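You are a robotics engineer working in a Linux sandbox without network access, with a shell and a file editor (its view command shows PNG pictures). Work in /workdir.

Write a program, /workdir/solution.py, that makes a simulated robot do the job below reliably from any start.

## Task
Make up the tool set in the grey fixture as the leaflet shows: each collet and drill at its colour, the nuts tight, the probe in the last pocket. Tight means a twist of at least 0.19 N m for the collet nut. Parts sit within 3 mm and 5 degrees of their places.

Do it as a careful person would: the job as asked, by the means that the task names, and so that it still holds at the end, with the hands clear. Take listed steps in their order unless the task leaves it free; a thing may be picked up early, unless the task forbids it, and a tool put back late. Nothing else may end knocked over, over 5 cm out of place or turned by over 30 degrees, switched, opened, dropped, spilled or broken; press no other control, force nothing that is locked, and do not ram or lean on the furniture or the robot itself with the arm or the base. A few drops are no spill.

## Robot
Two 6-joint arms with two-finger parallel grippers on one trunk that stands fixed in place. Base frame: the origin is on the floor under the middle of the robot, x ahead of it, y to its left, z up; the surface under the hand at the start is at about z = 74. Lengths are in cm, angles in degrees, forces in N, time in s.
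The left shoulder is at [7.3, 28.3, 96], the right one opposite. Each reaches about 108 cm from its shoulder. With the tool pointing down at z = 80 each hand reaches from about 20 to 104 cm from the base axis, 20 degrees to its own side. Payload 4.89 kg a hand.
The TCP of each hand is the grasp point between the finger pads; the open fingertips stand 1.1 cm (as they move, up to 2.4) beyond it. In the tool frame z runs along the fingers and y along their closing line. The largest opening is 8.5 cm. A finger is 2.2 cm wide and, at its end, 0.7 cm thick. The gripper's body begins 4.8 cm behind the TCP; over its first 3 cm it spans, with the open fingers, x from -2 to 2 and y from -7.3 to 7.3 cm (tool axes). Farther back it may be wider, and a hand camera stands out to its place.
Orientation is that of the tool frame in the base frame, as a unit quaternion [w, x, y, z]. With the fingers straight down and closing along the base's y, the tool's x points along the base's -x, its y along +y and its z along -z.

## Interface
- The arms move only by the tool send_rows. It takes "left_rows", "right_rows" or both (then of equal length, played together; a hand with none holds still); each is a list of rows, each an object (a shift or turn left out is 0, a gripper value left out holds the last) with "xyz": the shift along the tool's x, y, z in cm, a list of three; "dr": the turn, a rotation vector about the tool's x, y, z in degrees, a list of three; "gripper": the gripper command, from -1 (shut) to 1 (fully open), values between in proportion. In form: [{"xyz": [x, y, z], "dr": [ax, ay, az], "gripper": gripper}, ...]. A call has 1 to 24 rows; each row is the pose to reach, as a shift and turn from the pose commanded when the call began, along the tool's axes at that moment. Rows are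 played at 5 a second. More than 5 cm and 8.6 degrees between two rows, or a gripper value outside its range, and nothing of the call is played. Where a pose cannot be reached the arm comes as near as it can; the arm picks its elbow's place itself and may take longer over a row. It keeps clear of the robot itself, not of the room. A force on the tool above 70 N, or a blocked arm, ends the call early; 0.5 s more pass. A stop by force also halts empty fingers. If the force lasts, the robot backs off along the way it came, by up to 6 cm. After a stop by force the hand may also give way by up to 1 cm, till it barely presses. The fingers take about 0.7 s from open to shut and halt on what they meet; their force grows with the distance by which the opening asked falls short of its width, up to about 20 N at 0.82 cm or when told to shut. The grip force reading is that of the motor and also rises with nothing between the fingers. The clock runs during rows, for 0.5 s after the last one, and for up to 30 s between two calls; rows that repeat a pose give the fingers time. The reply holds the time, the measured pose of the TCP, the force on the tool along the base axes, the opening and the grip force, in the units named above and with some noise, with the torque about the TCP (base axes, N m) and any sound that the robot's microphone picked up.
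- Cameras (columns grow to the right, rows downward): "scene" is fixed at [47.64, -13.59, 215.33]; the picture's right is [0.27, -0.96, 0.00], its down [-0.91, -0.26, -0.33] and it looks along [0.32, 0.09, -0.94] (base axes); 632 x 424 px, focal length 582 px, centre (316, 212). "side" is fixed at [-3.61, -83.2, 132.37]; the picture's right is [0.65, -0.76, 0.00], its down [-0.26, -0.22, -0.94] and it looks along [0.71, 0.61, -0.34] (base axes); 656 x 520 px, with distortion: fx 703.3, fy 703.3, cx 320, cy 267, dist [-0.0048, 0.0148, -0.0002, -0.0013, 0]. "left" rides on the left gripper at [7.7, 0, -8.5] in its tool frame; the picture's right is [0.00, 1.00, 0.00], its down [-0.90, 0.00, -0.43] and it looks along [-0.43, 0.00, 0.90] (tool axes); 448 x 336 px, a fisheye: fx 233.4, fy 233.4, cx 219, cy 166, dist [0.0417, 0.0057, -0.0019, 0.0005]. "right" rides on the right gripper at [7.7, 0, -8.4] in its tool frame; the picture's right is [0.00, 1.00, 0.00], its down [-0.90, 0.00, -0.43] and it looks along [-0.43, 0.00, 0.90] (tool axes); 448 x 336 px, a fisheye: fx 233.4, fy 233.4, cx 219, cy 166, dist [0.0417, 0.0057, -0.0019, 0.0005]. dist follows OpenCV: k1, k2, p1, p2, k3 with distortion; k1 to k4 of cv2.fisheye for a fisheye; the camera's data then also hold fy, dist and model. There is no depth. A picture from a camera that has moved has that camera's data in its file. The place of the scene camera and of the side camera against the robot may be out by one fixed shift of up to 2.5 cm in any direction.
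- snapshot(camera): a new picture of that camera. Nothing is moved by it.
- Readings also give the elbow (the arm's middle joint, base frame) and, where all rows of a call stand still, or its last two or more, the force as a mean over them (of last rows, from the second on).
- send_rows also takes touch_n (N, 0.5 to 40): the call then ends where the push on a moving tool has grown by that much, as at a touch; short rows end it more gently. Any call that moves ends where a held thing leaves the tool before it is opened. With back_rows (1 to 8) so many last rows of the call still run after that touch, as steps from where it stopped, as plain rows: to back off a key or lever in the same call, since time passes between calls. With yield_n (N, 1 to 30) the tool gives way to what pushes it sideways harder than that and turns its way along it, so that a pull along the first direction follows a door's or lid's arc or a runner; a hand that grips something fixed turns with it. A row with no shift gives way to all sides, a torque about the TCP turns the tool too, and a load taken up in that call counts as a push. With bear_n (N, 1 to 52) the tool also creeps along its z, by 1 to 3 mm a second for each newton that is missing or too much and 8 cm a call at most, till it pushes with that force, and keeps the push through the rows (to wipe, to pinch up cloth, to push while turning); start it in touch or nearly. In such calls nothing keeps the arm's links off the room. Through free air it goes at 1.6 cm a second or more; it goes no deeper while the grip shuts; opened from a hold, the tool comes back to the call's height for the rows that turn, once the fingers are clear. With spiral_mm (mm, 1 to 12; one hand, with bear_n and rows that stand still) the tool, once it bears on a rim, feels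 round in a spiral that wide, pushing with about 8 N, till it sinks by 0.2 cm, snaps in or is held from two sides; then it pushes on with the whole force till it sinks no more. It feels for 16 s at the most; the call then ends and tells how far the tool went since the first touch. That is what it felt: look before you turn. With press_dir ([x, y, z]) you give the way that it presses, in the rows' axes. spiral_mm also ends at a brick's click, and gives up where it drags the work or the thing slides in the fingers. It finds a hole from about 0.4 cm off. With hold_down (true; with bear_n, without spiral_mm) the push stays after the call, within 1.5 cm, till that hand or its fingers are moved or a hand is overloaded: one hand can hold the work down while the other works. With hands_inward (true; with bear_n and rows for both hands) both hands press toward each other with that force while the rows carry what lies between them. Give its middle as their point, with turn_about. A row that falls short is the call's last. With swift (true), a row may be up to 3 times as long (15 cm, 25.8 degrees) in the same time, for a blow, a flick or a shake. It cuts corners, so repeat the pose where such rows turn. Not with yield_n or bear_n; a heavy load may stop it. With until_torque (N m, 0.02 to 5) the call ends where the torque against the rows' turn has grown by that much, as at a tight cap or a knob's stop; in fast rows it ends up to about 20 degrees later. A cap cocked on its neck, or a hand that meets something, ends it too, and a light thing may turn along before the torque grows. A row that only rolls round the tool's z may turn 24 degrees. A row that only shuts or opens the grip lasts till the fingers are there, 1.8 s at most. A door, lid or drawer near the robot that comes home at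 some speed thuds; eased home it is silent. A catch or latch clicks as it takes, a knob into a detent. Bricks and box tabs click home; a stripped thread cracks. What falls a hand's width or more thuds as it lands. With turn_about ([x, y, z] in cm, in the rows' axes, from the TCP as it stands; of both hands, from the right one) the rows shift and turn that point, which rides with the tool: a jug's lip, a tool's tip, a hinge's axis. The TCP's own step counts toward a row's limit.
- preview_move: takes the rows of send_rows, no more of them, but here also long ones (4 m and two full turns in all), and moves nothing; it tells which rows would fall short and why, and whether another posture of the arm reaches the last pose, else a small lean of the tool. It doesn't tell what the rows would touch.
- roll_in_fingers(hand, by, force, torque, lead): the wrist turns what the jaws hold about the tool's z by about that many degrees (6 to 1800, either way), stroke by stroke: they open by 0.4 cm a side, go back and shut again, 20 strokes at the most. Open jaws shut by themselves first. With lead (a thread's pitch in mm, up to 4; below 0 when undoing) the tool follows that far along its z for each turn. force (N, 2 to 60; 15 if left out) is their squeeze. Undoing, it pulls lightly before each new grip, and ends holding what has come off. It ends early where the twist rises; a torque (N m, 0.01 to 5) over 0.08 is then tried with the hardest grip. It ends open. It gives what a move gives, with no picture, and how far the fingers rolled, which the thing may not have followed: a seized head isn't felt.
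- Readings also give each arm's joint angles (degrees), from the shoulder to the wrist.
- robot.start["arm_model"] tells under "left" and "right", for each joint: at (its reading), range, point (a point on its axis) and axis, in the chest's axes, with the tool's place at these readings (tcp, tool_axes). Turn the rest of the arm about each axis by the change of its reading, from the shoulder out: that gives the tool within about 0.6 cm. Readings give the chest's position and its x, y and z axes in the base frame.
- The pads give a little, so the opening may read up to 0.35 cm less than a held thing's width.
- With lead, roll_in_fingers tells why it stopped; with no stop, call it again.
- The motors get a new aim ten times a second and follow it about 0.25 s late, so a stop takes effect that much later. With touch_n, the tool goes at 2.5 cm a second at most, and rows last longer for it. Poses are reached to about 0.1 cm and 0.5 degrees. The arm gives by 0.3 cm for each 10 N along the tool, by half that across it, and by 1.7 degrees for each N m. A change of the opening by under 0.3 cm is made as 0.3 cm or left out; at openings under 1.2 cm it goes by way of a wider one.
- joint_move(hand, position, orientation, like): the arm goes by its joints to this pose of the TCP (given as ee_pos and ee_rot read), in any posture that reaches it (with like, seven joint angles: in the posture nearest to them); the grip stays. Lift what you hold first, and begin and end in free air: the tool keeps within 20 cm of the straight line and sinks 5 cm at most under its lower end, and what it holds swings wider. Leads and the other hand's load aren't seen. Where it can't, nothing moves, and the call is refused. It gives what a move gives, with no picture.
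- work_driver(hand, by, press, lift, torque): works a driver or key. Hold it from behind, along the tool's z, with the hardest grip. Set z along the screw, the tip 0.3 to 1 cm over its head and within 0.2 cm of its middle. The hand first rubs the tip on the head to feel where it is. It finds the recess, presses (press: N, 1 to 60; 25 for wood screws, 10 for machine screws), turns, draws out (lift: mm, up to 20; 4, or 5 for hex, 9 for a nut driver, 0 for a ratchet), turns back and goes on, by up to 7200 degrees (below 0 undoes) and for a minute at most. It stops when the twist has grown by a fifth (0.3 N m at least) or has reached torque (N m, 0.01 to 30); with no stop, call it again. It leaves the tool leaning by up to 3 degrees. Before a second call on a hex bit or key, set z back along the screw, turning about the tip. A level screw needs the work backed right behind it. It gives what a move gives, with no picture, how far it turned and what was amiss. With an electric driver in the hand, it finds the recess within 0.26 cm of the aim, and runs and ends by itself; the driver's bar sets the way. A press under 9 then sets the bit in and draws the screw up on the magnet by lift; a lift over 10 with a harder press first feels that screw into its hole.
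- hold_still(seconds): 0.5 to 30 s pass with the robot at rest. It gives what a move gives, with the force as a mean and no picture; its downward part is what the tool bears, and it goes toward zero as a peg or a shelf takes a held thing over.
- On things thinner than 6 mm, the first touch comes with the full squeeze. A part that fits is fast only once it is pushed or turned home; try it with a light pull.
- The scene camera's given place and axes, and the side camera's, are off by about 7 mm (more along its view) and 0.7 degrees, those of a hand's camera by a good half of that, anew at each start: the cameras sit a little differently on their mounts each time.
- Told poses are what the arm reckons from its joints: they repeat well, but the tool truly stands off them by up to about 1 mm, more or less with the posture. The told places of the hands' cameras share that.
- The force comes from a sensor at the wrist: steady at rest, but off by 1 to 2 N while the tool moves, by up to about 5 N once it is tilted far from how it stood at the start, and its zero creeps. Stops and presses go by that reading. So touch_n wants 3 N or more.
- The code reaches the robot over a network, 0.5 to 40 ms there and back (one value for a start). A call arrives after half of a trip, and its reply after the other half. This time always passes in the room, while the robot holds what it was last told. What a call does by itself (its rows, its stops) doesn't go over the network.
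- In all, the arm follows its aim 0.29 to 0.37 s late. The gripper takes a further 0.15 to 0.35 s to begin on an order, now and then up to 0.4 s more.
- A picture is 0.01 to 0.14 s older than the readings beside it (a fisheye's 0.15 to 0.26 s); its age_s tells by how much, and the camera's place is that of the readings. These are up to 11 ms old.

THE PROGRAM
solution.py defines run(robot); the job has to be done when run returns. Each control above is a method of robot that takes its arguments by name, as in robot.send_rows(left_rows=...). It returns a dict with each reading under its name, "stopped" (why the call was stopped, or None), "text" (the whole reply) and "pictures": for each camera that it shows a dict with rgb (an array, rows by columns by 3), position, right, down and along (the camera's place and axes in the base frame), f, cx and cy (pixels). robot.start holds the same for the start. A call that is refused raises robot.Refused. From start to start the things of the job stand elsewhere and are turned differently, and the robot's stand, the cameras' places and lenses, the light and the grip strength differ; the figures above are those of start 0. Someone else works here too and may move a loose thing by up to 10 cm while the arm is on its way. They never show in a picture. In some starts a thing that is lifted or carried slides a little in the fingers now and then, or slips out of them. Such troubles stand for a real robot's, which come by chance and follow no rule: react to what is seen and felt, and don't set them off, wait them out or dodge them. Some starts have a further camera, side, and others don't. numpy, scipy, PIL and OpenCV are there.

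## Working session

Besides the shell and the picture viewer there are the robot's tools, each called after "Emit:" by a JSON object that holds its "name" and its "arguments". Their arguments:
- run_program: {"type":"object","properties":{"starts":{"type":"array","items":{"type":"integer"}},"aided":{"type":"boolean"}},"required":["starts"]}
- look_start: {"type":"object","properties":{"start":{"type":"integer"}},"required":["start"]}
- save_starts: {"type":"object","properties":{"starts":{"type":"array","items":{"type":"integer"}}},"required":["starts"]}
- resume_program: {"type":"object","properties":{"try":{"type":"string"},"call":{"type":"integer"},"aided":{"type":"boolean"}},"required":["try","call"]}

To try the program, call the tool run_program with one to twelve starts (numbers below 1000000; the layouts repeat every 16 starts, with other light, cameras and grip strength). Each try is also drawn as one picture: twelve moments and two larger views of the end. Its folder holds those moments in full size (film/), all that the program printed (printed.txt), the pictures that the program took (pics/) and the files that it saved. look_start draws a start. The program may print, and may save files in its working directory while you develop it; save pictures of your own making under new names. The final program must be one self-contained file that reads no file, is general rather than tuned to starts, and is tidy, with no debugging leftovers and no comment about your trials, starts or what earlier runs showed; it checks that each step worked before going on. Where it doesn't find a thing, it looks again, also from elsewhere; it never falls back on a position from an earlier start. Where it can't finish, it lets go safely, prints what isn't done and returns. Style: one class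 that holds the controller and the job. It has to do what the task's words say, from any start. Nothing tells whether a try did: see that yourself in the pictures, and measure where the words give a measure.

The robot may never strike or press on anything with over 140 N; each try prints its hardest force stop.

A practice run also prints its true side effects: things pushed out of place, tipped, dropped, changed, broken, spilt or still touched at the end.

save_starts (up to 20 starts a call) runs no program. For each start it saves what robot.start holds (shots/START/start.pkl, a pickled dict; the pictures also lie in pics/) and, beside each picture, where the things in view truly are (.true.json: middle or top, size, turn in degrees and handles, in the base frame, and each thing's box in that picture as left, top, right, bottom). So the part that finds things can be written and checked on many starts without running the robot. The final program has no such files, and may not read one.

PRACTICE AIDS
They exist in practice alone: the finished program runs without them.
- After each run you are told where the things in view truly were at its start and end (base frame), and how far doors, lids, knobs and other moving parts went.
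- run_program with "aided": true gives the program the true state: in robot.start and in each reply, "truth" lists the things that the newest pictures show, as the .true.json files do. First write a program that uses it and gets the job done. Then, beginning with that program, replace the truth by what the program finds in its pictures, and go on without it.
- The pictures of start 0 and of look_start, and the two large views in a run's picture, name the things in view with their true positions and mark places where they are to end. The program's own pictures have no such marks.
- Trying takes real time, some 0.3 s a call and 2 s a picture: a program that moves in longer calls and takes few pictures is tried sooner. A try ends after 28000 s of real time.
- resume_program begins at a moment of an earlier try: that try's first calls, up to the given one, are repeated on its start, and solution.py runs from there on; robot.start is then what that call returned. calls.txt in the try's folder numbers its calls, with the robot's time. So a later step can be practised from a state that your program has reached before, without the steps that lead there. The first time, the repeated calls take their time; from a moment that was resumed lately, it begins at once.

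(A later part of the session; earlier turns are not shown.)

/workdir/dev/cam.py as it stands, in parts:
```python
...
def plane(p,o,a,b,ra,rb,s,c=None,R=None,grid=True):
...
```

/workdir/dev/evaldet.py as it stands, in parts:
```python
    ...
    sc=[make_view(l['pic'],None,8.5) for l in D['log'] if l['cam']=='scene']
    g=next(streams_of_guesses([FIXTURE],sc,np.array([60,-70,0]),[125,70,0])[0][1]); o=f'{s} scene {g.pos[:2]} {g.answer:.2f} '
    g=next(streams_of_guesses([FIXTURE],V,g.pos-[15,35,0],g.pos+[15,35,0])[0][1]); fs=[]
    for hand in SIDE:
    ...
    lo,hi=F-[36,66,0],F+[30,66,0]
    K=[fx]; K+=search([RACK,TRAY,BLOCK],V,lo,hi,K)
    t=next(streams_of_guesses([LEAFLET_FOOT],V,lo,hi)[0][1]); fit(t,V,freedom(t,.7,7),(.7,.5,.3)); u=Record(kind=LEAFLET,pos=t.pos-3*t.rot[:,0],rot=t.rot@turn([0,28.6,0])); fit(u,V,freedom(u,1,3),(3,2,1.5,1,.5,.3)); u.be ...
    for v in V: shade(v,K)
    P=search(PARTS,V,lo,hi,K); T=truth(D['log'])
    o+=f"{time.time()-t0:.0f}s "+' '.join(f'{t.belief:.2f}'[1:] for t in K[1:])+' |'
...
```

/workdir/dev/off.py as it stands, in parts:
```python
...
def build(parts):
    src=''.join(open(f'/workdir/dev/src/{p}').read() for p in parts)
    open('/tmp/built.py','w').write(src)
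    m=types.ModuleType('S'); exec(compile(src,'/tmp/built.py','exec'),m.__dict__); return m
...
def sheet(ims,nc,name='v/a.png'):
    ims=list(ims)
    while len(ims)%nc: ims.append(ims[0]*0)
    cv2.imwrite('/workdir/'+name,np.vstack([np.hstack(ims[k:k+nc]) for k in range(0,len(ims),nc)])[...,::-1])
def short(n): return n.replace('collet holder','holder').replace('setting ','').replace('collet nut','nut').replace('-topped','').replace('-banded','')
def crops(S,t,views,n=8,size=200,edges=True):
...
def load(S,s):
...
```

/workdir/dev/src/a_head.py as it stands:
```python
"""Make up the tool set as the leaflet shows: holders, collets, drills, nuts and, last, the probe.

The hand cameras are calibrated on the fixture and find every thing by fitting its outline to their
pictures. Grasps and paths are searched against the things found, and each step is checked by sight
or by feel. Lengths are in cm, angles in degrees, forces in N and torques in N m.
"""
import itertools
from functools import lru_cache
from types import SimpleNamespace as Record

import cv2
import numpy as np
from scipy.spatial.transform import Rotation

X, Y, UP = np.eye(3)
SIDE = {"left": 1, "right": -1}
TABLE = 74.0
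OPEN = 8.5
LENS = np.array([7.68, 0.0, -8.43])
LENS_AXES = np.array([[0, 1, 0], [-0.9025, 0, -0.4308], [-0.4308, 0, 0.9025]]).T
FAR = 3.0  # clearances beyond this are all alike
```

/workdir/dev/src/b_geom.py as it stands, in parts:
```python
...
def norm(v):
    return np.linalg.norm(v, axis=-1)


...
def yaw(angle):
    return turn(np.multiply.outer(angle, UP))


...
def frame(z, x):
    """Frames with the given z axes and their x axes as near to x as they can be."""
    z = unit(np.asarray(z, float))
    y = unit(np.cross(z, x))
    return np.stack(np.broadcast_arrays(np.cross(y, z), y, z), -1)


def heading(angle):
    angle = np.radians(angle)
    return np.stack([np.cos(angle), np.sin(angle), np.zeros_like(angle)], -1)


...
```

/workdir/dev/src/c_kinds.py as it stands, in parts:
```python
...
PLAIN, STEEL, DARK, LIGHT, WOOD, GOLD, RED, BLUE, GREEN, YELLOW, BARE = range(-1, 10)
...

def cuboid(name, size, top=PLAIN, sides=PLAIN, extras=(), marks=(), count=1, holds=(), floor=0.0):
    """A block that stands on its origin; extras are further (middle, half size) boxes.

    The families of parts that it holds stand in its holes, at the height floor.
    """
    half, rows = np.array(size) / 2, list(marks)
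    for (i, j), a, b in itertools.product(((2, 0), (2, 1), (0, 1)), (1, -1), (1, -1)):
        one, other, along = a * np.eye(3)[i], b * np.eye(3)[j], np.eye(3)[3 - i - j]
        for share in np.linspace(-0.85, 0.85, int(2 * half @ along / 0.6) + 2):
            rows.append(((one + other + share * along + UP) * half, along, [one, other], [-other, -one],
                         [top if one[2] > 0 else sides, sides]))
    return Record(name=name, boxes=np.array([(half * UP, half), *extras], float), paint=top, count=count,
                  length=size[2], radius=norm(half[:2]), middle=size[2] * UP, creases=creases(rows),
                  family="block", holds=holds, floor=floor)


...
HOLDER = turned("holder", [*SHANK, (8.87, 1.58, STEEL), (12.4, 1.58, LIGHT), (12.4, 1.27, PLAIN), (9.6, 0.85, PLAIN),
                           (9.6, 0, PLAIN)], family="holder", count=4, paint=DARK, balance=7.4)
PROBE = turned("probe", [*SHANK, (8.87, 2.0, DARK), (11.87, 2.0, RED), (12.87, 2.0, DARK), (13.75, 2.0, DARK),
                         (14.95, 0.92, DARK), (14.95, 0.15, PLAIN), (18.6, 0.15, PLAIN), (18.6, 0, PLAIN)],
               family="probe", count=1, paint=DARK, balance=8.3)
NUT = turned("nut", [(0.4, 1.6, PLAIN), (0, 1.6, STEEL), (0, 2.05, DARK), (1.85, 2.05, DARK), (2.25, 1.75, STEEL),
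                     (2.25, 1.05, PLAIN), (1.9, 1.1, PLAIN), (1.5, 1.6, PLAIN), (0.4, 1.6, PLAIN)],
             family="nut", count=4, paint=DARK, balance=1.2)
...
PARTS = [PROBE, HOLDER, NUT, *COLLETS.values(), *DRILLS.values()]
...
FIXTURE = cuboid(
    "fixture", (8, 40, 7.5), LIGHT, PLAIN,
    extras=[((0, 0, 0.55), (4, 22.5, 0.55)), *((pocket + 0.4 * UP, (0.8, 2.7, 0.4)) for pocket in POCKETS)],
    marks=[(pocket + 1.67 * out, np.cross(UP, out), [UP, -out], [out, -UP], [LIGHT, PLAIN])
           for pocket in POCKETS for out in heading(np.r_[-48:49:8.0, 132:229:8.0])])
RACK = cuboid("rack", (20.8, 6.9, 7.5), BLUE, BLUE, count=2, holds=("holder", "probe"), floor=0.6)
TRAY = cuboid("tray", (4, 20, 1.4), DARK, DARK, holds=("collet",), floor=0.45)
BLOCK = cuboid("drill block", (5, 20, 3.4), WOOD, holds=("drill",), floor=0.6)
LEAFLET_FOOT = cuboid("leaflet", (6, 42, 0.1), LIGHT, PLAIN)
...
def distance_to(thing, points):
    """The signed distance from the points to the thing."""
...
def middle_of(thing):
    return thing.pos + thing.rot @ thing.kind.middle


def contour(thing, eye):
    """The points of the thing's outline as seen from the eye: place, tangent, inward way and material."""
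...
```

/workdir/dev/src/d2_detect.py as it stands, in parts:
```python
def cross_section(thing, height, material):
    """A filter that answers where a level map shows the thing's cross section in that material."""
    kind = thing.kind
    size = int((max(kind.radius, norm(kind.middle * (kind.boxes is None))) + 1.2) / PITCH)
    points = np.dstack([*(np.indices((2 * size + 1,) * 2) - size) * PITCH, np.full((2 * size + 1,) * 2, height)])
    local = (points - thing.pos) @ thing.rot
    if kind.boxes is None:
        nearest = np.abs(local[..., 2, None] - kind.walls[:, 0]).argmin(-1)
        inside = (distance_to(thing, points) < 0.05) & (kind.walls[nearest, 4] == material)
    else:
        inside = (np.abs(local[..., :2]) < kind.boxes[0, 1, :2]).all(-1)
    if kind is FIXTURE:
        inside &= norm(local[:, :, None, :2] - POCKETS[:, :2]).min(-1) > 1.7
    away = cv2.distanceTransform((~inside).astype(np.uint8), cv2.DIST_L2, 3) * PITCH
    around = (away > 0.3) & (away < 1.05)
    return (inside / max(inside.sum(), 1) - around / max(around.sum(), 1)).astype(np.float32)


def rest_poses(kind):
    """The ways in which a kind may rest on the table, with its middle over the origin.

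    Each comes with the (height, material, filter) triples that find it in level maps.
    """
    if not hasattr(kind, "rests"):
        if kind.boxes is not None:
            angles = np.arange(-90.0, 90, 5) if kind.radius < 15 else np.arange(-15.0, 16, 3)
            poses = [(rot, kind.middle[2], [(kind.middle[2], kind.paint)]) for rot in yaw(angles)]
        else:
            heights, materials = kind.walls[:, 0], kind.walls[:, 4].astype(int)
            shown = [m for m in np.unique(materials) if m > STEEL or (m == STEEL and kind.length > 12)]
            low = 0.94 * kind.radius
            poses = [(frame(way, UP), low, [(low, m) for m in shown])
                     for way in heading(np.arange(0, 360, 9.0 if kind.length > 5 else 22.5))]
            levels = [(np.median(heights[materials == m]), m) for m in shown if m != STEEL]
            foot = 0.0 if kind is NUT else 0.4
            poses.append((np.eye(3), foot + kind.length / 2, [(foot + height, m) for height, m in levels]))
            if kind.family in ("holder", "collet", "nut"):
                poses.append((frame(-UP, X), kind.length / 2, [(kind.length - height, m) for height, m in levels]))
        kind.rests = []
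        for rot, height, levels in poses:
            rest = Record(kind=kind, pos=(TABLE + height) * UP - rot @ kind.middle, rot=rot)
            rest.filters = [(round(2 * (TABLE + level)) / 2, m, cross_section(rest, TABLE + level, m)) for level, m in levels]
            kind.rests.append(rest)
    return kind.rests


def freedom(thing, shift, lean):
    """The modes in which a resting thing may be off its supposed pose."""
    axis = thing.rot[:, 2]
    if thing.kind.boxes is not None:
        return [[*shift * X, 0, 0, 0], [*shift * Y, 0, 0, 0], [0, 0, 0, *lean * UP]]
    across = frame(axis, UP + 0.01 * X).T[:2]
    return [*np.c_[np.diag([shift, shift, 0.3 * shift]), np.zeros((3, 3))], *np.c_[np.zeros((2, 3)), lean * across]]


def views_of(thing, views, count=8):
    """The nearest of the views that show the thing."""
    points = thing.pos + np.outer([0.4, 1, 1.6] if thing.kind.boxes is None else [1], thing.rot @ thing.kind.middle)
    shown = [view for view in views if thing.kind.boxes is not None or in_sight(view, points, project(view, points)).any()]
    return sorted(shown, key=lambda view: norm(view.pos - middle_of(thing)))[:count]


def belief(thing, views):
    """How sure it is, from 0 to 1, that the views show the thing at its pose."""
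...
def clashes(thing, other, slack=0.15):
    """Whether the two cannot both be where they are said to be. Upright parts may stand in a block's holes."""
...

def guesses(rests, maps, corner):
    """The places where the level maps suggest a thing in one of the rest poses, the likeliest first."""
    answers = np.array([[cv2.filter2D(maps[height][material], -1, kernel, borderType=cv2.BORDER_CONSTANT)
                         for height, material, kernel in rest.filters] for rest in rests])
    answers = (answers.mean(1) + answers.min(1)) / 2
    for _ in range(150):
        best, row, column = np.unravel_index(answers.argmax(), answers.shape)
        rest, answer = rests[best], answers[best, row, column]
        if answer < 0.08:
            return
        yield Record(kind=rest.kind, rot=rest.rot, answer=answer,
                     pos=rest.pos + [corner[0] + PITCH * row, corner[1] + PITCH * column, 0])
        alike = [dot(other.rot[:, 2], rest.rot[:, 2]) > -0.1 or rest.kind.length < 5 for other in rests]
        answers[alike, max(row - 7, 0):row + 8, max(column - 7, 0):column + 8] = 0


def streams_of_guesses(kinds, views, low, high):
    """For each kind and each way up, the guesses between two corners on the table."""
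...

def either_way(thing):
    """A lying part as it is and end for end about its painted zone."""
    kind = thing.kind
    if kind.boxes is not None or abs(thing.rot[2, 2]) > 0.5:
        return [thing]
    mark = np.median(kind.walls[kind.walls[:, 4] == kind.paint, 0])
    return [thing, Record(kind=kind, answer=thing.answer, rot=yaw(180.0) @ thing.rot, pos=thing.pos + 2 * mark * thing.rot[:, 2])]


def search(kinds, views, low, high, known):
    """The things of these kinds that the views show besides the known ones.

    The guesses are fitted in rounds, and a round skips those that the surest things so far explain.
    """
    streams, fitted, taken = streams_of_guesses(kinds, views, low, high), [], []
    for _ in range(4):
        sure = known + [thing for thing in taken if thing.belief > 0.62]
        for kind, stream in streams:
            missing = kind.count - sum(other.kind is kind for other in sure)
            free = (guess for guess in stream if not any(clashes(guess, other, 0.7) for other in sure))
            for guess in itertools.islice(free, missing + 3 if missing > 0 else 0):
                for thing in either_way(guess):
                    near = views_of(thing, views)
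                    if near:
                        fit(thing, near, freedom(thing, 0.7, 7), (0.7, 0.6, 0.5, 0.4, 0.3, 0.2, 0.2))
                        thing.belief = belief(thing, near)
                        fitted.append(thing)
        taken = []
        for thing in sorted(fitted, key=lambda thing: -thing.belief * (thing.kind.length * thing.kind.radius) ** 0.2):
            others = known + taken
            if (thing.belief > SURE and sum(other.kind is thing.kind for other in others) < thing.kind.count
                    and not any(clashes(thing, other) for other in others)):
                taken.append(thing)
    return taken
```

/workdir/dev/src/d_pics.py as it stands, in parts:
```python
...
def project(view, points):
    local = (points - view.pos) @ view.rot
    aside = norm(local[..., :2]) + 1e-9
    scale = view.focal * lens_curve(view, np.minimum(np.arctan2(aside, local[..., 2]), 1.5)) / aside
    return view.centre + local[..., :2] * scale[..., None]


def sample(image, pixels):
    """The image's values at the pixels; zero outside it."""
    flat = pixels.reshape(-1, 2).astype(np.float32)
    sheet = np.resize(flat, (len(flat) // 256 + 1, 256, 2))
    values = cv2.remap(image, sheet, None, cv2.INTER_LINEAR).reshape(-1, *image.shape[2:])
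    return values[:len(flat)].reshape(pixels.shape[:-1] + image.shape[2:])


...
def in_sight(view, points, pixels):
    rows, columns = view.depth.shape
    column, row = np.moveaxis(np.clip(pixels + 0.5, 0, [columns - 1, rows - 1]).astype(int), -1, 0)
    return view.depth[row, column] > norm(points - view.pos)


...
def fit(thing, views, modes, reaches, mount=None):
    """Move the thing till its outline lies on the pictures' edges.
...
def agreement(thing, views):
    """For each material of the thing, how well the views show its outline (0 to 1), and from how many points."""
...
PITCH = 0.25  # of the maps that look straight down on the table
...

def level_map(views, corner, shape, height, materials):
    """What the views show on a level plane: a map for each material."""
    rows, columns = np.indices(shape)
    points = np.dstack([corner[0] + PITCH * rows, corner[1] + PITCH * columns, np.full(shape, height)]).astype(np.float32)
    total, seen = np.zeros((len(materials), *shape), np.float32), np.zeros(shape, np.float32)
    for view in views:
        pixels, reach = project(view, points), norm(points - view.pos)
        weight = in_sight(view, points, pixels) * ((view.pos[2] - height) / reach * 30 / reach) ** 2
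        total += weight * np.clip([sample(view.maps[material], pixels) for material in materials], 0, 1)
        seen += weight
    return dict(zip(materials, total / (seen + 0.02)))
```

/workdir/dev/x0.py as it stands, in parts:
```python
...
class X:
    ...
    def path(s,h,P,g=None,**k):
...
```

```bash
cd /workdir; cat > /tmp/t2.py <<'EOF'
import sys; sys.path.insert(0,'/workdir/dev')
from off import *
S=build(['a_head.py','b_geom.py','c_kinds.py','d_pics.py','d2_detect.py']); globals().update(vars(S))
ims=[]
for s in eval(sys.argv[1]):
    V,W,T,kinds=load(S,s); F=W[0].pos; lo=F-[36,66,0]; hi=F+[30,66,0]
    miss=[t for t in T if ('holder' in t['name'] or 'probe' in t['name']) and not any(norm(middle_of(w)-t['centre'])<2 for w in W)]
    G=[(k,list(g)) for k,g in streams_of_guesses([HOLDER,PROBE],V,lo,hi)]
    for t in miss:
        print(s,t['name'],t['centre'],t['tilt'])
        for j,(k,g) in enumerate(G):
            if k.name==short(t['name']):
                free=[q for q in g if not any(clashes(q,w,.7) for w in W if w.kind.boxes is not None or w.kind is HOLDER or w.kind is PROBE)]
                print('   ',j,len(g),[(i,round(float(q.answer),2),middle_of(q).round(0).tolist()) for i,q in enumerate(free) if norm(middle_of(q)-t['centre'])<4][:3])
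        c=np.array(t['centre']); m=level_map(V,c-10,(80,80),76.0,[STEEL,DARK])
        ims.append(cv2.resize((np.dstack([m[STEEL],m[DARK],m[STEEL]*0])*255).astype('u1'),None,fx=3,fy=3))
m=level_map(V,lo,(264,528),76.0,[STEEL,DARK,BARE]); big=(np.dstack([m[STEEL],m[DARK],m[BARE]*.5])*255).astype('u1')
sheet(ims,4); a=cv2.imread('v/a.png'); big=cv2.resize(big,(960,480))[...,::-1]; cv2.imwrite('v/a.png',np.vstack([a,big]))
EOF
python3 /tmp/t2.py "[0,2,3,4,8,11,15]"
```

```text
0 collet holder [88.2, -27.1, 76.2] 90
    0 150 [(3, 0.27, [90.0, -24.0, 76.0]), (4, 0.26, [88.0, -24.0, 76.0]), (12, 0.23, [90.0, -24.0, 76.0])]
    1 150 []
    2 150 []
2 collet holder [90.4, 17.1, 76.2] 90
    0 150 [(2, 0.3, [91.0, 13.0, 76.0]), (3, 0.28, [88.0, 19.0, 76.0]), (8, 0.26, [90.0, 13.0, 76.0])]
    1 150 []
    2 150 []
3 collet holder [76.7, -49.2, 76.2] 90
    0 150 [(19, 0.22, [75.0, -52.0, 76.0]), (31, 0.2, [76.0, -49.0, 76.0]), (45, 0.19, [76.0, -50.0, 76.0])]
    1 150 []
    2 150 []
3 setting probe [83.4, -54.0, 76.6] 81
    3 84 []
    4 21 []
4 collet holder [85.0, 39.1, 80.6] 9
    0 150 []
    1 150 [(27, 0.25, [85.0, 39.0, 81.0]), (35, 0.22, [85.0, 37.0, 81.0]), (68, 0.15, [85.0, 42.0, 81.0])]
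    2 150 [(0, 0.39, [85.0, 40.0, 80.0]), (15, 0.24, [85.0, 38.0, 80.0]), (44, 0.19, [85.0, 42.0, 80.0])]
8 setting probe [80.6, -33.1, 83.9] 0
    3 80 []
    4 22 []
11 collet holder [66.9, 31.4, 76.2] 90
    0 150 [(15, 0.23, [67.0, 31.0, 76.0]), (56, 0.18, [69.0, 31.0, 76.0]), (65, 0.17, [65.0, 29.0, 76.0])]
    1 150 []
    2 150 []
15 collet holder [68.1, 35.0, 76.2] 90
    0 150 [(23, 0.22, [68.0, 35.0, 76.0]), (28, 0.22, [67.0, 33.0, 76.0]), (65, 0.18, [65.0, 33.0, 76.0])]
    1 150 []
    2 150 []
15 collet holder [77.9, 49.4, 80.2] 0
    0 150 []
    1 150 [(35, 0.22, [78.0, 49.0, 81.0]), (66, 0.15, [78.0, 47.0, 81.0]), (97, 0.12, [80.0, 49.0, 81.0])]
    2 150 [(20, 0.23, [78.0, 50.0, 80.0]), (53, 0.17, [76.0, 50.0, 80.0]), (78, 0.15, [78.0, 52.0, 80.0])]
```

View /workdir/v/a.png

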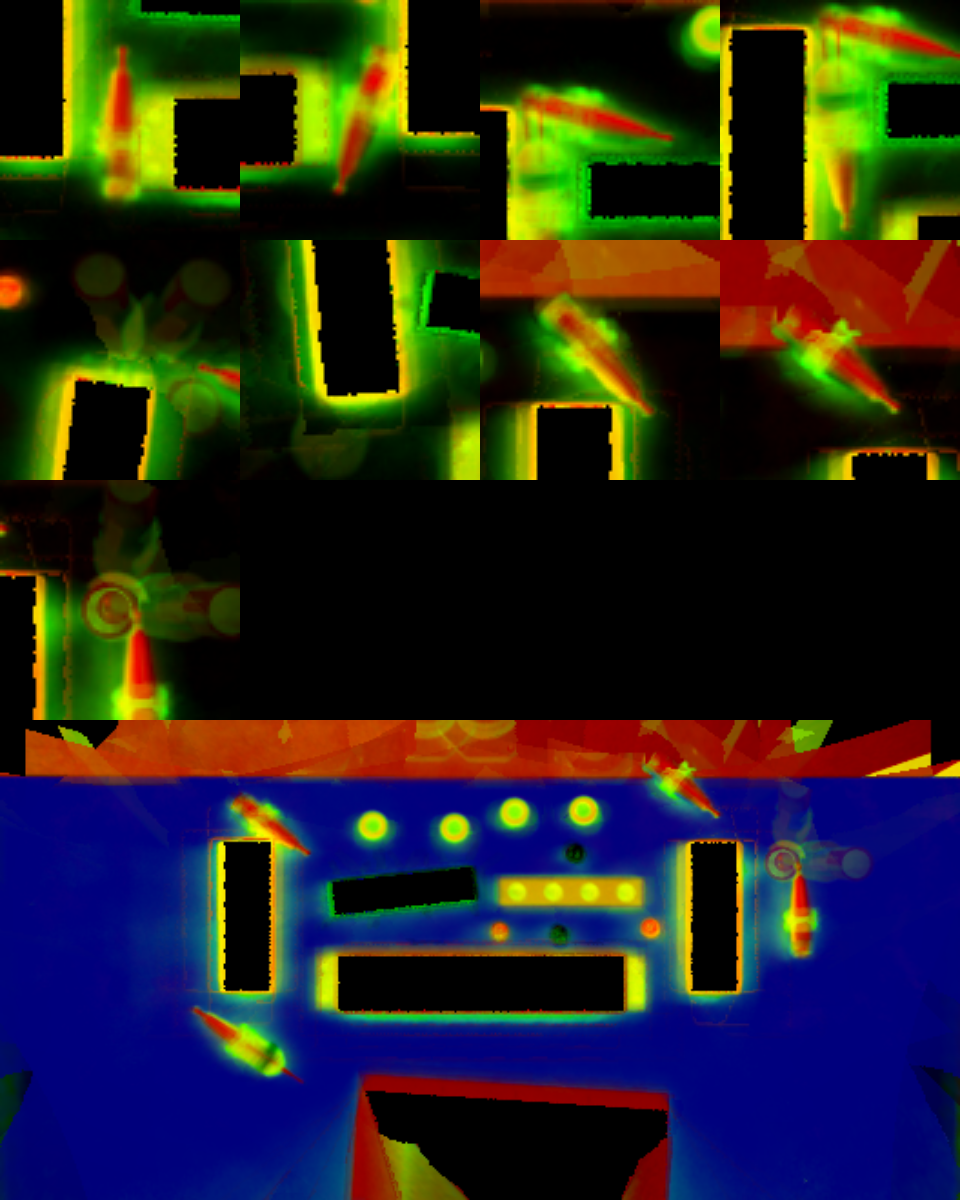

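```bash
cd /workdir; python3 - <<'EOF'
p='dev/src/d2_detect.py'; s=open(p).read()
s=s.replace('''    """A filter that answers where a level map shows the thing's cross section in that material."""''','''    """Filters, one for each side of the thing, that answer where a level map shows its cross section in that material."""''')
s=s.replace('''    return (inside / max(inside.sum(), 1) - around / max(around.sum(), 1)).astype(np.float32)''','''    aside = local[..., 1] if abs(thing.rot[2, 2]) < 0.5 else local[..., 0]
    sides = [aside > 0, aside < 0]
    if kind.boxes is None and abs(thing.rot[2, 2]) > 0.5:
        sides += [local[..., 1] > 0, local[..., 1] < 0]
    return [(inside / max(inside.sum(), 1) - (around & side) / max((around & side).sum(), 1)).astype(np.float32)
            for side in sides]''')
s=s.replace('''    answers = np.array([[cv2.filter2D(maps[height][material], -1, kernel, borderType=cv2.BORDER_CONSTANT)
                         for height, material, kernel in rest.filters] for rest in rests])
    answers = (answers.mean(1) + answers.min(1)) / 2
''','''    answers = np.array([[np.min([cv2.filter2D(maps[height][material], -1, kernel) for kernel in kernels], axis=0)
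                         for height, material, kernels in rest.filters] for rest in rests])
    answers = (1 - MIX) * answers.mean(1) + MIX * answers.min(1)
''')
s=s.replace("if answer < 0.08:","if answer < 0.05:")
s=s.replace('''            levels = [(np.median(heights[materials == m]), m) for m in shown if m != STEEL]
''','''            levels = [(np.median(heights[materials == kind.paint]), kind.paint)]
            if kind is HOLDER:
                levels.append((kind.length, LIGHT))
''')
s=s.replace('''kind.length / 2, [(kind.length - height, m) for height, m in levels]))''','''kind.length / 2, [(kind.length - levels[0][0], kind.paint)]))''')
s="MIX = 0.3\n"+s
open(p,'w').write(s)
EOF
cat > /tmp/t2.py <<'EOF'
import sys; sys.path.insert(0,'/workdir/dev')
from off import *
S=build(['a_head.py','b_geom.py','c_kinds.py','d_pics.py','d2_detect.py']); globals().update(vars(S))
for s in eval(sys.argv[1]):
    V,W,T,kinds=load(S,s); F=W[0].pos; lo=F-[36,66,0]; hi=F+[30,66,0]
    miss=[t for t in T if ('holder' in t['name'] or 'probe' in t['name']) and not any(norm(middle_of(w)-t['centre'])<2 for w in W)]
    if not miss: continue
    base=[v.maps[0] for v in V]
    for k_dark,mix in [(0,.3),(.7,0),(.7,.3)]:
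        S.MIX=mix
        for v,b in zip(V,base): v.maps[0]=np.minimum(b,1)-k_dark*np.clip(v.maps[DARK],0,1)-k_dark*np.clip(v.maps[BLUE]*1.5-.3,0,1)
        G=[(k,[q for q in g if not any(clashes(q,w,.7) for w in W if w.kind.boxes is not None or w.belief_ok if True)]) for k,g in streams_of_guesses([HOLDER,PROBE],V,lo,hi)] if [setattr(w,'belief_ok',any(norm(middle_of(w)-t['centre'])<1 for t in T)) for w in W] else 0
        o=f'{s} {k_dark} {mix}'
        for t in miss:
            o+=f" | {t['name'][-5:]}{t['tilt']}"
            for j,(k,g) in enumerate(G):
                if k.name==short(t['name']):
                    r=[(i,round(float(q.answer),2)) for i,q in enumerate(g) if min(norm(middle_of(u)-t['centre']) for u in either_way(q))<1.8 and abs(np.degrees(np.arccos(q.rot[2,2]))-t['tilt'])<30][:1]
                    if r: o+=f' {r[0]}'
        print(o,flush=True)
EOF
export OMP_NUM_THREADS=1 OPENBLAS_NUM_THREADS=1; (python3 /tmp/t2.py "range(9)" > /tmp/o1 2>&1 & python3 /tmp/t2.py "range(9,16)" > /tmp/o2 2>&1; wait); cat /tmp/o1 /tmp/o2
```

```text
0 0 0.3 | older90 (27, 0.18)
0 0.7 0 | older90 (40, 0.16)
0 0.7 0.3 | older90 (1, 0.2)
2 0 0.3 | older90 (24, 0.2)
2 0.7 0 | older90 (39, 0.16)
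2 0.7 0.3 | older90 (2, 0.18)
3 0 0.3 | older90 (47, 0.16) | probe81 (0, 0.15)
3 0.7 0 | older90 (13, 0.19) | probe81 (0, 0.17)
3 0.7 0.3 | older90 (6, 0.17) | probe81 (0, 0.16)
4 0 0.3 | older9 (27, 0.08)
4 0.7 0 | older9 (27, 0.11)
4 0.7 0.3 | older9 (27, 0.08)
8 0 0.3 | probe0 (7, 0.23)
8 0.7 0 | probe0 (7, 0.23)
8 0.7 0.3 | probe0 (7, 0.23)
10 0 0.3 | older90 (9, 0.22) | older90 (21, 0.2)
10 0.7 0 | older90 (0, 0.27) | older90 (41, 0.15)
10 0.7 0.3 | older90 (0, 0.25) | older90 (3, 0.21)
11 0 0.3 | older90 (58, 0.16)
11 0.7 0 | older90 (36, 0.16)
11 0.7 0.3 | older90 (28, 0.13)
12 0 0.3 | older90 (19, 0.2)
12 0.7 0 | older90 (3, 0.24)
12 0.7 0.3 | older90 (1, 0.22)
13 0 0.3 | older90 (19, 0.2)
13 0.7 0 | older90 (23, 0.17)
13 0.7 0.3 | older90 (27, 0.12)
15 0 0.3 | older90 (16, 0.23) | older0 (32, 0.06)
15 0.7 0 | older90 (30, 0.19) | older0 (32, 0.09)
15 0.7 0.3 | older90 (19, 0.17) | older0 (32, 0.06)
```

```bash
cd /workdir; python3 - <<'EOF'
p='dev/src/d2_detect.py'; s=open(p).read()
a=s.index('def freedom('); b=s.index('def guesses('); c=s.index('def either_way(')
new_head='''

def edge_maps(level):
    """For each of sixteen inward ways, how much a level map shows an outline at or next to each place."""
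    maps = []
    for way in heading(np.arange(16) * 22.5)[:, :2] * 0.35 / PITCH:
        inside, outside = (shift(level, side * way, order=1) for side in (-1, 1))
        edge = np.clip((inside - outside) / 0.35 - 0.1, 0, 1) * np.clip(inside / 0.4, 0, 1)
        edge = (255 * edge).astype(np.uint8)
        maps.append(np.pad(edge // 2 + cv2.dilate(edge, np.ones((3, 3))) // 2, 100))
    return maps


def rest_poses(kind):
    """The ways in which a kind may rest on the table with its middle over the origin, in groups that look alike."""
    if kind.boxes is not None:
        angles = np.arange(-90.0, 90, 4) if kind.radius < 15 else np.arange(-16.0, 17, 2)
        groups = [(yaw(angles), kind.length)]
    else:
        ways = heading(np.arange(0, 360, 7.5 if kind.length > 5 else 22.5))
        groups = [(frame(ways, UP), kind.radius)]
        if kind.family in ("holder", "collet", "nut"):
            leaning = [UP, *(UP + 0.17 * ways[::6])] if kind is HOLDER else [UP]
            groups += [(frame(leaning, X), kind.length / 2), (frame([-UP], X), kind.length / 2)]
    return [[Record(kind=kind, rot=rot, pos=(TABLE + height) * UP - rot @ kind.middle) for rot in rots]
            for rots, height in groups]


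class Overview:
    """The views laid flat between two corners on the table, to guess where things are."""

    def __init__(self, views, low, high):
        self.views, self.corner = views, np.array([low[0], low[1], 0])
        self.shape = tuple(((np.asarray(high) - low)[:2] / PITCH).astype(int))
        self.edges = lru_cache(maxsize=None)(lambda height, material: edge_maps(self.level(height, material)))

    def level(self, height, material):
        """How much the views show the material on a level plane."""
        points = (np.dstack([*np.indices(self.shape) * PITCH, np.full(self.shape, height)]) + self.corner).astype(np.float32)
        total, seen = np.zeros((2, *self.shape), np.float32)
        for view in self.views:
            pixels, reach = project(view, points), norm(points - view.pos)
            weight = in_sight(view, points, pixels) * ((view.pos[2] - height) / reach * 30 / reach) ** 2
            total += weight * np.clip(sample(view.maps[material], pixels), 0, 1)
            seen += weight
        return total / (seen + 0.01)

    def answer(self, rest):
        """For each place, how well the outline of a thing resting there would agree with the views."""
        point, _, inward, material = contour(rest, middle_of(rest) + 300 * UP)
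        ways = np.round(np.degrees(np.arctan2(inward[:, 1], inward[:, 0])) / 22.5).astype(int) % 16
        cells, (rows, columns) = np.round(point[:, :2] / PITCH).astype(int) + 100, self.shape
        shares = []
        for index in np.unique(material):
            chosen = np.flatnonzero((material == index) & (norm(inward[:, :2]) > 0.1))
            if len(chosen) > 3:
                height, total = round(np.median(point[chosen, 2]) * 2) / 2, np.zeros(self.shape, np.uint16)
                for i in chosen[:250]:
                    total += self.edges(height, index)[ways[i]][cells[i, 0]:, cells[i, 1]:][:rows, :columns]
                shares.append(total / np.float32(255 * len(chosen[:250])))
        return 0.7 * np.mean(shares, axis=0) + 0.3 * np.min(shares, axis=0)

    def guesses(self, rests):
        """The places where a thing in one of the rest poses may be, the likeliest first."""
        answers = np.array([self.answer(rest) for rest in rests])
        best, answers = answers.argmax(0), answers.max(0)
        for _ in range(150):
            row, column = np.unravel_index(answers.argmax(), self.shape)
            if answers[row, column] < 0.1:
                return
            rest = rests[best[row, column]]
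            yield Record(kind=rest.kind, rot=rest.rot, pos=rest.pos + self.corner + PITCH * np.array([row, column, 0]),
                         answer=answers[row, column])
            answers[max(row - 6, 0):row + 7, max(column - 6, 0):column + 7] = 0


'''
s=new_head+s[a:b]+s[c:]
s=s.replace('''def search(kinds, views, low, high, known):''','''def search(kinds, overview, known):''')
s=s.replace('''    streams, fitted, taken = streams_of_guesses(kinds, views, low, high), [], []
''','''    streams = [(kind, overview.guesses(rests)) for kind in kinds for rests in rest_poses(kind)]
    for kind in kinds:
        holes = [block.pos + block.rot @ hole for block in known if kind.family in getattr(block.kind, "holds", ())
                 for hole in block.kind.holes]
        streams.append((kind, iter([Record(kind=kind, pos=hole, rot=np.eye(3)) for hole in holes])))
    fitted, taken = [], []
''')
s=s.replace("views_of(thing, views)\n                    if near","views_of(thing, overview.views)\n                    if near").replace("kind=kind, answer=thing.answer, rot","kind=kind, rot")
open(p,'w').write(s)
p='dev/src/d_pics.py'; s=open(p).read()
s=s[:s.index('\n\ndef level_map')]
open(p,'w').write(s)
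p='dev/src/a_head.py'; s=open(p).read()
s=s.replace("from scipy.spatial","from scipy.ndimage import shift\nfrom scipy.spatial")
open(p,'w').write(s)
p='dev/src/d2_detect.py'; s=open(p).read()
s=s.replace("def freedom(thing, shift, lean)","def freedom(thing, slide, lean)").replace("[*shift * X, 0, 0, 0], [*shift * Y, 0, 0, 0]","[*slide * X, 0, 0, 0], [*slide * Y, 0, 0, 0]").replace("np.diag([shift, shift, 0.3 * shift])","np.diag([slide, slide, 0.3 * slide])")
open(p,'w').write(s)
p='dev/src/c_kinds.py'; s=open(p).read()
s=s.replace("holds=(), floor=0.0","holds=(), holes=()").replace("holds=holds, floor=floor","holds=holds, holes=holes")
s=s.replace("The families of parts that it holds stand in its holes, at the height floor.","The families of parts that it holds stand with their feet at its holes.")
s=s.replace('holds=("holder", "probe"), floor=0.6)','holds=("holder", "probe"),\n              holes=[(x, 0, 0.6) for x in (-7, 0, 7)])')
s=s.replace('floor=0.45)','holes=[(0, y, 0.45) for y in (-7.5, -2.5, 2.5, 7.5)])')
s=s.replace('floor=0.6)','holes=[(0, y, 0.6) for y in (-7.5, -2.5, 2.5, 7.5)])')
open(p,'w').write(s)
EOF
cat > /tmp/t2.py <<'EOF'
import sys; sys.path.insert(0,'/workdir/dev')
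from off import *
S=build(['a_head.py','b_geom.py','c_kinds.py','d_pics.py','d2_detect.py']); globals().update(vars(S))
for s in eval(sys.argv[1]):
    V,W,T,kinds=load(S,s); F=W[0].pos; lo=F-[36,66,0]; hi=F+[30,66,0]
    base=[v.maps[0] for v in V]
    for k_dark in [0,.7]:
        t0=time.time()
        for v,b in zip(V,base): v.maps[0]=np.minimum(b,1)-k_dark*np.clip(v.maps[DARK],0,1)-k_dark*np.clip(v.maps[BLUE]*1.5-.3,0,1)
        O=Overview(V,lo,hi)
        G=[(k,[q for q in O.guesses(r) if not any(clashes(q,w,.7) for w in W if w.kind.boxes is not None)]) for k in (HOLDER,PROBE) for r in rest_poses(k)]
        o=f'{s} {k_dark} {time.time()-t0:.0f}s'
        for t in T:
            if not ('holder' in t['name'] or 'probe' in t['name']): continue
            o+=f" | {t['name'][-5:-3]}{t['tilt']}"
            for j,(k,g) in enumerate(G):
                if k.name==short(t['name']):
                    r=[(i,round(float(q.answer),2)) for i,q in enumerate(g) if min(norm(middle_of(u)-t['centre']) for u in either_way(q))<1.5 and abs(np.degrees(np.arccos(q.rot[2,2]))-t['tilt'])<30][:1]
                    if r: o+=f' {r[0][0]}:{r[0][1]}'
        print(o,flush=True)
    for t in T:
        for w in W:
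            if s in (0,8) and w.kind.boxes is not None and distance_to(w,np.array(t['centre'])*[1,1,0]+74.3*UP)<0: print('   in',w.kind.name,t['name'],(t['centre']-w.pos)@w.rot)
EOF
export OMP_NUM_THREADS=1 OPENBLAS_NUM_THREADS=1; (python3 /tmp/t2.py "[0,2,3,4,6]" > /tmp/o1 2>&1 & python3 /tmp/t2.py "[8,10,11,13,15]" > /tmp/o2 2>&1; wait); cat /tmp/o1 /tmp/o2
```

```text
0 0 6s | ol90 0:0.73 | ol90 3:0.56 | ol90 1:0.71 | ol90 7:0.48 | pr92 0:0.69
0 0.7 5s | ol90 0:0.65 | ol90 2:0.51 | ol90 1:0.6 | ol90 4:0.48 | pr92 0:0.69
   in tray red-topped collet [ 0.16 -2.43  2.2 ]
   in drill block red-banded drill [0.12 2.51 5.  ]
   in drill block blue-banded drill [ 0.03 -7.5   5.2 ]
   in drill block green-banded drill [0.11 7.52 5.5 ]
   in drill block yellow-banded drill [ 0.12 -2.49  5.7 ]
2 0 5s | ol90 1:0.73 | ol90 2:0.62 | ol90 9:0.46 | ol90 0:0.74 | pr92 0:0.73
2 0.7 5s | ol90 0:0.68 | ol90 2:0.6 | ol90 7:0.43 | ol90 1:0.63 | pr92 0:0.7
3 0 5s | ol90 0:0.73 | ol90 2:0.68 | ol90 1:0.69 | ol90 3:0.61 | pr81 0:0.42
3 0.7 5s | ol90 0:0.71 | ol90 2:0.62 | ol90 1:0.69 | ol90 5:0.51 | pr81 1:0.34
4 0 5s | ol90 2:0.65 | ol9 0:0.58 | ol90 1:0.72 | ol90 0:0.76 | pr94 0:0.57
4 0.7 5s | ol90 1:0.64 | ol9 0:0.67 | ol90 2:0.59 | ol90 0:0.71 | pr94 0:0.49
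6 0 6s | ol90 0:0.73 | ol90 1:0.71 | ol75 5:0.49 | ol90 2:0.7 | pr94 0:0.57
6 0.7 5s | ol90 1:0.61 | ol90 0:0.67 | ol75 6:0.44 | ol90 2:0.59 | pr94 0:0.71
8 0 5s | ol10 1:0.42 | ol90 2:0.64 | ol90 1:0.73 | ol90 0:0.74 | pr0
8 0.7 6s | ol10 1:0.42 | ol90 2:0.53 | ol90 1:0.67 | ol90 0:0.67 | pr0
   in drill block red-banded drill [0.16 2.45 5.  ]
   in drill block blue-banded drill [ 0.15 -7.56  5.2 ]
   in drill block green-banded drill [0.11 7.5  5.5 ]
   in drill block yellow-banded drill [ 0.1  -2.51  5.7 ]
   in rack setting probe [7.42 0.01 9.9 ]
10 0 6s | ol90 2:0.61 | ol90 3:0.54 | ol90 0:0.71 | ol90 1:0.65 | pr92 0:0.72
10 0.7 6s | ol90 1:0.63 | ol90 3:0.53 | ol90 0:0.65 | ol90 2:0.6 | pr92 0:0.7
11 0 5s | ol90 0:0.76 | ol90 3:0.67 | ol90 2:0.69 | ol90 1:0.74 | pr92 0:0.63
11 0.7 5s | ol90 0:0.67 | ol90 3:0.58 | ol90 1:0.64 | ol90 2:0.63 | pr92 0:0.56
13 0 5s | ol90 2:0.62 | ol75 3:0.61 | ol90 1:0.73 | ol90 0:0.75 | pr92 0:0.71
13 0.7 5s | ol90 3:0.52 | ol75 2:0.55 | ol90 0:0.65 | ol90 1:0.65 | pr92 0:0.7
15 0 5s | ol90 2:0.63 | ol90 0:0.71 | ol0 0:0.62 | ol90 1:0.69 | pr92 0:0.69
15 0.7 5s | ol90 2:0.66 | ol90 0:0.68 | ol0 0:0.62 | ol90 1:0.68 | pr92 0:0.68
```

```bash
cd /workdir; sed -i 's/for x in (-7, 0, 7)/for x in (-7.4, 0, 7.4)/' dev/src/c_kinds.py; python3 - <<'EOF'
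p='dev/evaldet.py'; s=open(p).read()
s=s.replace("next(streams_of_guesses([FIXTURE],sc,np.array([60,-70,0]),[125,70,0])[0][1])","next(Overview(sc,np.array([60,-70,0]),[125,70,0]).guesses(rest_poses(FIXTURE)[0]))")
s=s.replace("next(streams_of_guesses([FIXTURE],V,g.pos-[15,35,0],g.pos+[15,35,0])[0][1])","next(Overview(V,g.pos-[15,35,0],g.pos+[15,35,0]).guesses(rest_poses(FIXTURE)[0]))")
s=s.replace("search([RACK,TRAY,BLOCK],V,lo,hi,K)","search([RACK,TRAY,BLOCK],Overview(V,lo,hi),K)").replace("search(PARTS,V,lo,hi,K)","search(PARTS,Overview(V,lo,hi),K)")
s=s.replace("next(streams_of_guesses([LEAFLET_FOOT],V,lo,hi)[0][1])","next(Overview(V,lo,hi).guesses(rest_poses(LEAFLET_FOOT)[0]))")
open(p,'w').write(s)
EOF
export OMP_NUM_THREADS=1 OPENBLAS_NUM_THREADS=1; (python3 dev/evaldet.py "range(8)" > /tmp/o1 2>&1 & python3 dev/evaldet.py "range(8,16)" > /tmp/o2 2>&1; wait); cat /tmp/o1 /tmp/o2
```

```text
numpy/_core/fromnumeric.py:3860: RuntimeWarning: Mean of empty slice.
  return _methods._mean(a, axis=axis, dtype=dtype,
numpy/_core/_methods.py:144: RuntimeWarning: invalid value encountered in scalar divide
  ret = ret.dtype.type(ret / rcount)
Traceback (most recent call last):
  File "/workdir/dev/evaldet.py", line 19, in <module>
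    P=search(PARTS,Overview(V,lo,hi),K); T=truth(D['log'])
  File "/tmp/built.py", line 620, in search
    for guess in itertools.islice(free, missing + 3 if missing > 0 else 0):
                 ~~~~~~~~~~~~~~~~^^^^^^^^^^^^^^^^^^^^^^^^^^^^^^^^^^^^^^^^^
  File "/tmp/built.py", line 619, in <genexpr>
    free = (guess for guess in stream if not any(clashes(guess, other, 0.7) for other in sure))
                               ^^^^^^
  File "/tmp/built.py", line 548, in guesses
    answers = np.array([self.answer(rest) for rest in rests])
                        ~~~~~~~~~~~^^^^^^
  File "/tmp/built.py", line 544, in answer
    return 0.7 * np.mean(shares, axis=0) + 0.3 * np.min(shares, axis=0)
                                                 ~~~~~~^^^^^^^^^^^^^^^^
ValueError: zero-size array to reduction operation minimum which has no identity
numpy/_core/fromnumeric.py:3860: RuntimeWarning: Mean of empty slice.
  return _methods._mean(a, axis=axis, dtype=dtype,
numpy/_core/_methods.py:144: RuntimeWarning: invalid value encountered in scalar divide
  ret = ret.dtype.type(ret / rcount)
Traceback (most recent call last):
  File "/workdir/dev/evaldet.py", line 19, in <module>
    P=search(PARTS,Overview(V,lo,hi),K); T=truth(D['log'])
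  File "/tmp/built.py", line 620, in search
    for guess in itertools.islice(free, missing + 3 if missing > 0 else 0):
                 ~~~~~~~~~~~~~~~~^^^^^^^^^^^^^^^^^^^^^^^^^^^^^^^^^^^^^^^^^
  File "/tmp/built.py", line 619, in <genexpr>
    free = (guess for guess in stream if not any(clashes(guess, other, 0.7) for other in sure))
                               ^^^^^^
  File "/tmp/built.py", line 548, in guesses
    answers = np.array([self.answer(rest) for rest in rests])
                        ~~~~~~~~~~~^^^^^^
  File "/tmp/built.py", line 544, in answer
    return 0.7 * np.mean(shares, axis=0) + 0.3 * np.min(shares, axis=0)
                                                 ~~~~~~^^^^^^^^^^^^^^^^
ValueError: zero-size array to reduction operation minimum which has no identity
```

```bash
cd /workdir; sed -i 's/(norm(inward\[:, :2\]) > 0.1)/(norm(inward[:, :2]) > 0.02)/' dev/src/d2_detect.py
export OMP_NUM_THREADS=1 OPENBLAS_NUM_THREADS=1; (python3 dev/evaldet.py "range(8)" > /tmp/o1 2>&1 & python3 dev/evaldet.py "range(8,16)" > /tmp/o2 2>&1; wait); cat /tmp/o1 /tmp/o2 | tail -20 | cut -c1-250
```

```text
0 scene [90.75 -2.25] 0.90 [89.9  -3.04] b0.89 44s .73 .86 .96 .66 .98 | gc:e0.26,t7,b0.70 | 
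1 scene [95.5   2.25] 0.91 [95.03  1.98] b0.90 49s .85 .71 .94 .65 .98 | p:e0.50,t-2,b0.68 MISS:n[70.5, 5.7, 75.1] | 
2 scene [90.75 -6.5 ] 0.91 [90.04 -8.01] b0.89 38s .69 .98 .70 .55 .98 | | 
3 scene [ 95.25 -27.75] 0.91 [ 94.95 -27.99] b0.90 39s .84 .71 .91 .64 .97 | p:e0.29,t-1,b0.41 n:e0.13,t2,b0.47 | 
4 scene [94.75  2.  ] 0.90 [94.99  2.09] b0.89 41s .76 .85 .94 .60 .97 | | 
5 scene [90.5   3.75] 0.94 [89.91  1.96] b0.90 41s .88 .68 .95 .61 .96 | yc:e0.41,t6,b0.51 n:e0.17,t2,b0.54 | 
6 scene [91.5  -2.25] 0.93 [89.97 -2.99] b0.87 53s .65 .77 .90 .57 .93 | gc:e0.25,t6,b0.87 yc:e0.23,t8,b0.70 n:e0.01,t1,b0.50 | 
7 scene [89. -8.] 0.91 [90.02 -8.05] b0.89 57s .79 .67 .66 .90 .96 | p:e0.41,t0,b0.50 | 
8 scene [90.   -2.75] 0.89 [89.95 -2.99] b0.83 47s .71 .82 .96 .53 .93 | h:e0.16,t-0,b0.54 | 
9 scene [91.5  -6.75] 0.90 [90.11 -8.  ] b0.91 48s .71 .81 .97 .59 .97 | yc:e0.26,t2,b0.53 | 
10 scene [87.75 -2.  ] 0.91 [90.04 -3.06] b0.88 35s .75 .69 .78 .90 .93 | | 
11 scene [90.25 -1.  ] 0.90 [89.93 -2.98] b0.85 40s .85 .86 .99 .61 .93 | | 
12 scene [92.   -4.25] 0.91 [90.01 -3.01] b0.90 38s .87 .70 .97 .67 .98 | | 
13 scene [90.25  9.25] 0.92 [90.02  7.03] b0.89 35s .74 .85 .93 .63 .96 | p:e0.48,t-3,b0.72 | 
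14 scene [ 90.  -12.5] 0.91 [ 90.   -13.02] b0.89 37s .82 .98 .64 .73 .97 | | 
15 scene [96.75  5.5 ] 0.91 [95.05  7.01] b0.91 51s .84 .78 .90 .96 .16 | MISS:n[71.5, 11.7, 75.1] | 
```

```bash
cd /workdir; cat > /tmp/t3.py <<'EOF'
import sys; sys.path.insert(0,'/workdir/dev')
from off import *
S=build(['a_head.py','b_geom.py','c_kinds.py','d_pics.py','d2_detect.py']); globals().update(vars(S))
ims=[]
for s in (1,15,3):
    V,W,T,kinds=load(S,s); F=W[0].pos; lo=F-[36,66,0]; hi=F+[30,66,0]
    O=Overview(V,lo,hi)
    print(s,[t['centre'] for t in T if 'nut' in t['name']],[(middle_of(w).round(1).tolist(),round(w.rot[2,2],1)) for w in W if w.kind is NUT])
    for r in rest_poses(NUT)[1:]:
      for t in itertools.islice((q for q in O.guesses(r) if not any(clashes(q,w,.7) for w in W if w.kind is not NUT)),5):
        near=views_of(t,V); fit(t,near,freedom(t,.7,7),(.7,.6,.5,.4,.3,.2,.2)); b=belief(t,near); print('  ',middle_of(t),round(t.rot[2,2],2),f'{t.answer:.2f} {b:.2f}',agreement(t,near)[0][:2])
        if t.rot[2,2]>0 and t.answer>.5 and b<.62 and len(ims)<18: ims+=crops(S,t,V,3,160)+crops(S,t,V,3,160,False)
    for t in itertools.islice(O.guesses(rest_poses(LEAFLET_FOOT)[0]),3): print('  leaf',t.pos,t.answer)
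sheet(ims,6)
EOF
python3 /tmp/t3.py
```

```text
1 [[71.4, 16.8, 75.1], [70.5, 5.7, 75.1], [71.2, -6.2, 75.1]] [([61.2, 45.0, 76.1], np.float64(0.0)), ([74.6, -16.2, 75.2], np.float64(1.0)), ([71.5, 16.8, 75.1], np.float64(1.0)), ([71.3, -6.2, 75.1], np.float64(1.0))]
   [ 74.61 -16.19  75.16] 1.0 0.67 0.70 [0.69 0.7 ]
   [71.52 16.78 75.06] 1.0 0.67 0.67 [0.62 0.71]
   [71.28 -6.23 75.12] 1.0 0.59 0.57 [0.43 0.67]
   [70.57  5.68 75.07] 1.0 0.56 0.56 [0.41 0.67]
   [74.85 30.04 75.43] 1.0 0.43 0.21 [0.54 0.16]
   [ 74.64 -16.19  74.96] -0.99 0.64 0.43 [0.11 0.64]
   [71.53 16.82 74.86] -0.99 0.62 0.49 [0.17 0.72]
   [71.3  -6.26 74.84] -0.99 0.58 0.47 [0.16 0.69]
   [70.57  5.66 74.8 ] -0.99 0.58 0.47 [0.13 0.71]
   [82.56 11.98 75.24] -1.0 0.53 0.24 [0.36 0.19]
  leaf [114.53   8.73  74.  ] 0.5571662
  leaf [114.78   6.98  74.  ] 0.4436041
  leaf [109.28   8.23  74.  ] 0.44232023
15 [[71.2, 21.1, 75.1], [71.5, 11.7, 75.1], [73.7, 3.4, 75.1]] [([71.3, 21.1, 75.1], np.float64(1.0)), ([73.4, -7.8, 75.1], np.float64(1.0)), ([73.7, 3.4, 75.1], np.float64(1.0)), ([65.7, 71.3, 76.1], np.float64(-0.2))]
   [71.35 21.12 75.06] 1.0 0.64 0.65 [0.53 0.73]
   [73.72  3.4  75.11] 1.0 0.63 0.62 [0.47 0.72]
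   [73.41 -7.78 75.11] 1.0 0.61 0.64 [0.56 0.69]
   [71.58 11.67 75.06] 1.0 0.55 0.57 [0.37 0.71]
   [ 76.7  -20.22  74.99] 1.0 0.41 0.08 [0.09 0.07]
   [71.39 21.14 74.82] -0.99 0.63 0.52 [0.18 0.76]
   [73.72  3.37 74.85] -0.99 0.61 0.52 [0.19 0.74]
   [73.46 -7.81 74.87] -0.99 0.60 0.52 [0.2  0.74]
   [71.58 11.67 74.81] -0.99 0.58 0.51 [0.16 0.75]
   [82.63 11.48 74.82] -0.98 0.41 0.26 [0.19 0.3 ]
  leaf [112.55  12.01  74.  ] 0.6381886
  leaf [62.55 50.26 74.  ] 0.5601541
  leaf [112.3   10.26  74.  ] 0.5545051
3 [[71.6, -9.2, 75.1], [66.9, -31.3, 75.1], [76.0, -34.0, 75.1]] [([71.6, -9.2, 75.1], np.float64(1.0)), ([76.0, -34.0, 75.1], np.float64(1.0)), ([69.0, -39.7, 75.1], np.float64(1.0)), ([66.8, -31.2, 75.1], np.float64(1.0))]
   [ 76.02 -33.99  75.06] 1.0 0.67 0.66 [0.68 0.64]
   [71.59 -9.18 75.13] 1.0 0.66 0.67 [0.71 0.65]
   [ 69.06 -39.74  75.07] 1.0 0.64 0.59 [0.48 0.67]
   [ 66.8  -31.23  75.06] 1.0 0.49 0.47 [0.28 0.61]
   [100.76 -18.67  75.18] 0.99 0.44 0.20 [0.4  0.15]
   [71.62 -9.18 75.01] -1.0 0.63 0.44 [0.15 0.65]
   [ 76.01 -33.98  74.77] -0.99 0.63 0.42 [0.17 0.58]
   [ 69.09 -39.77  74.83] -0.99 0.60 0.45 [0.06 0.71]
   [ 91.84 -55.59  74.53] -0.98 0.50 0.14 [0.26 0.11]
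   [ 82.45 -23.59  74.79] -0.99 0.40 0.23 [0.16 0.28]
  leaf [114.2  -24.49  74.  ] 0.57208216
  leaf [62.2  16.51 74.  ] 0.49028945
  leaf [108.7  -24.24  74.  ] 0.4526844
```

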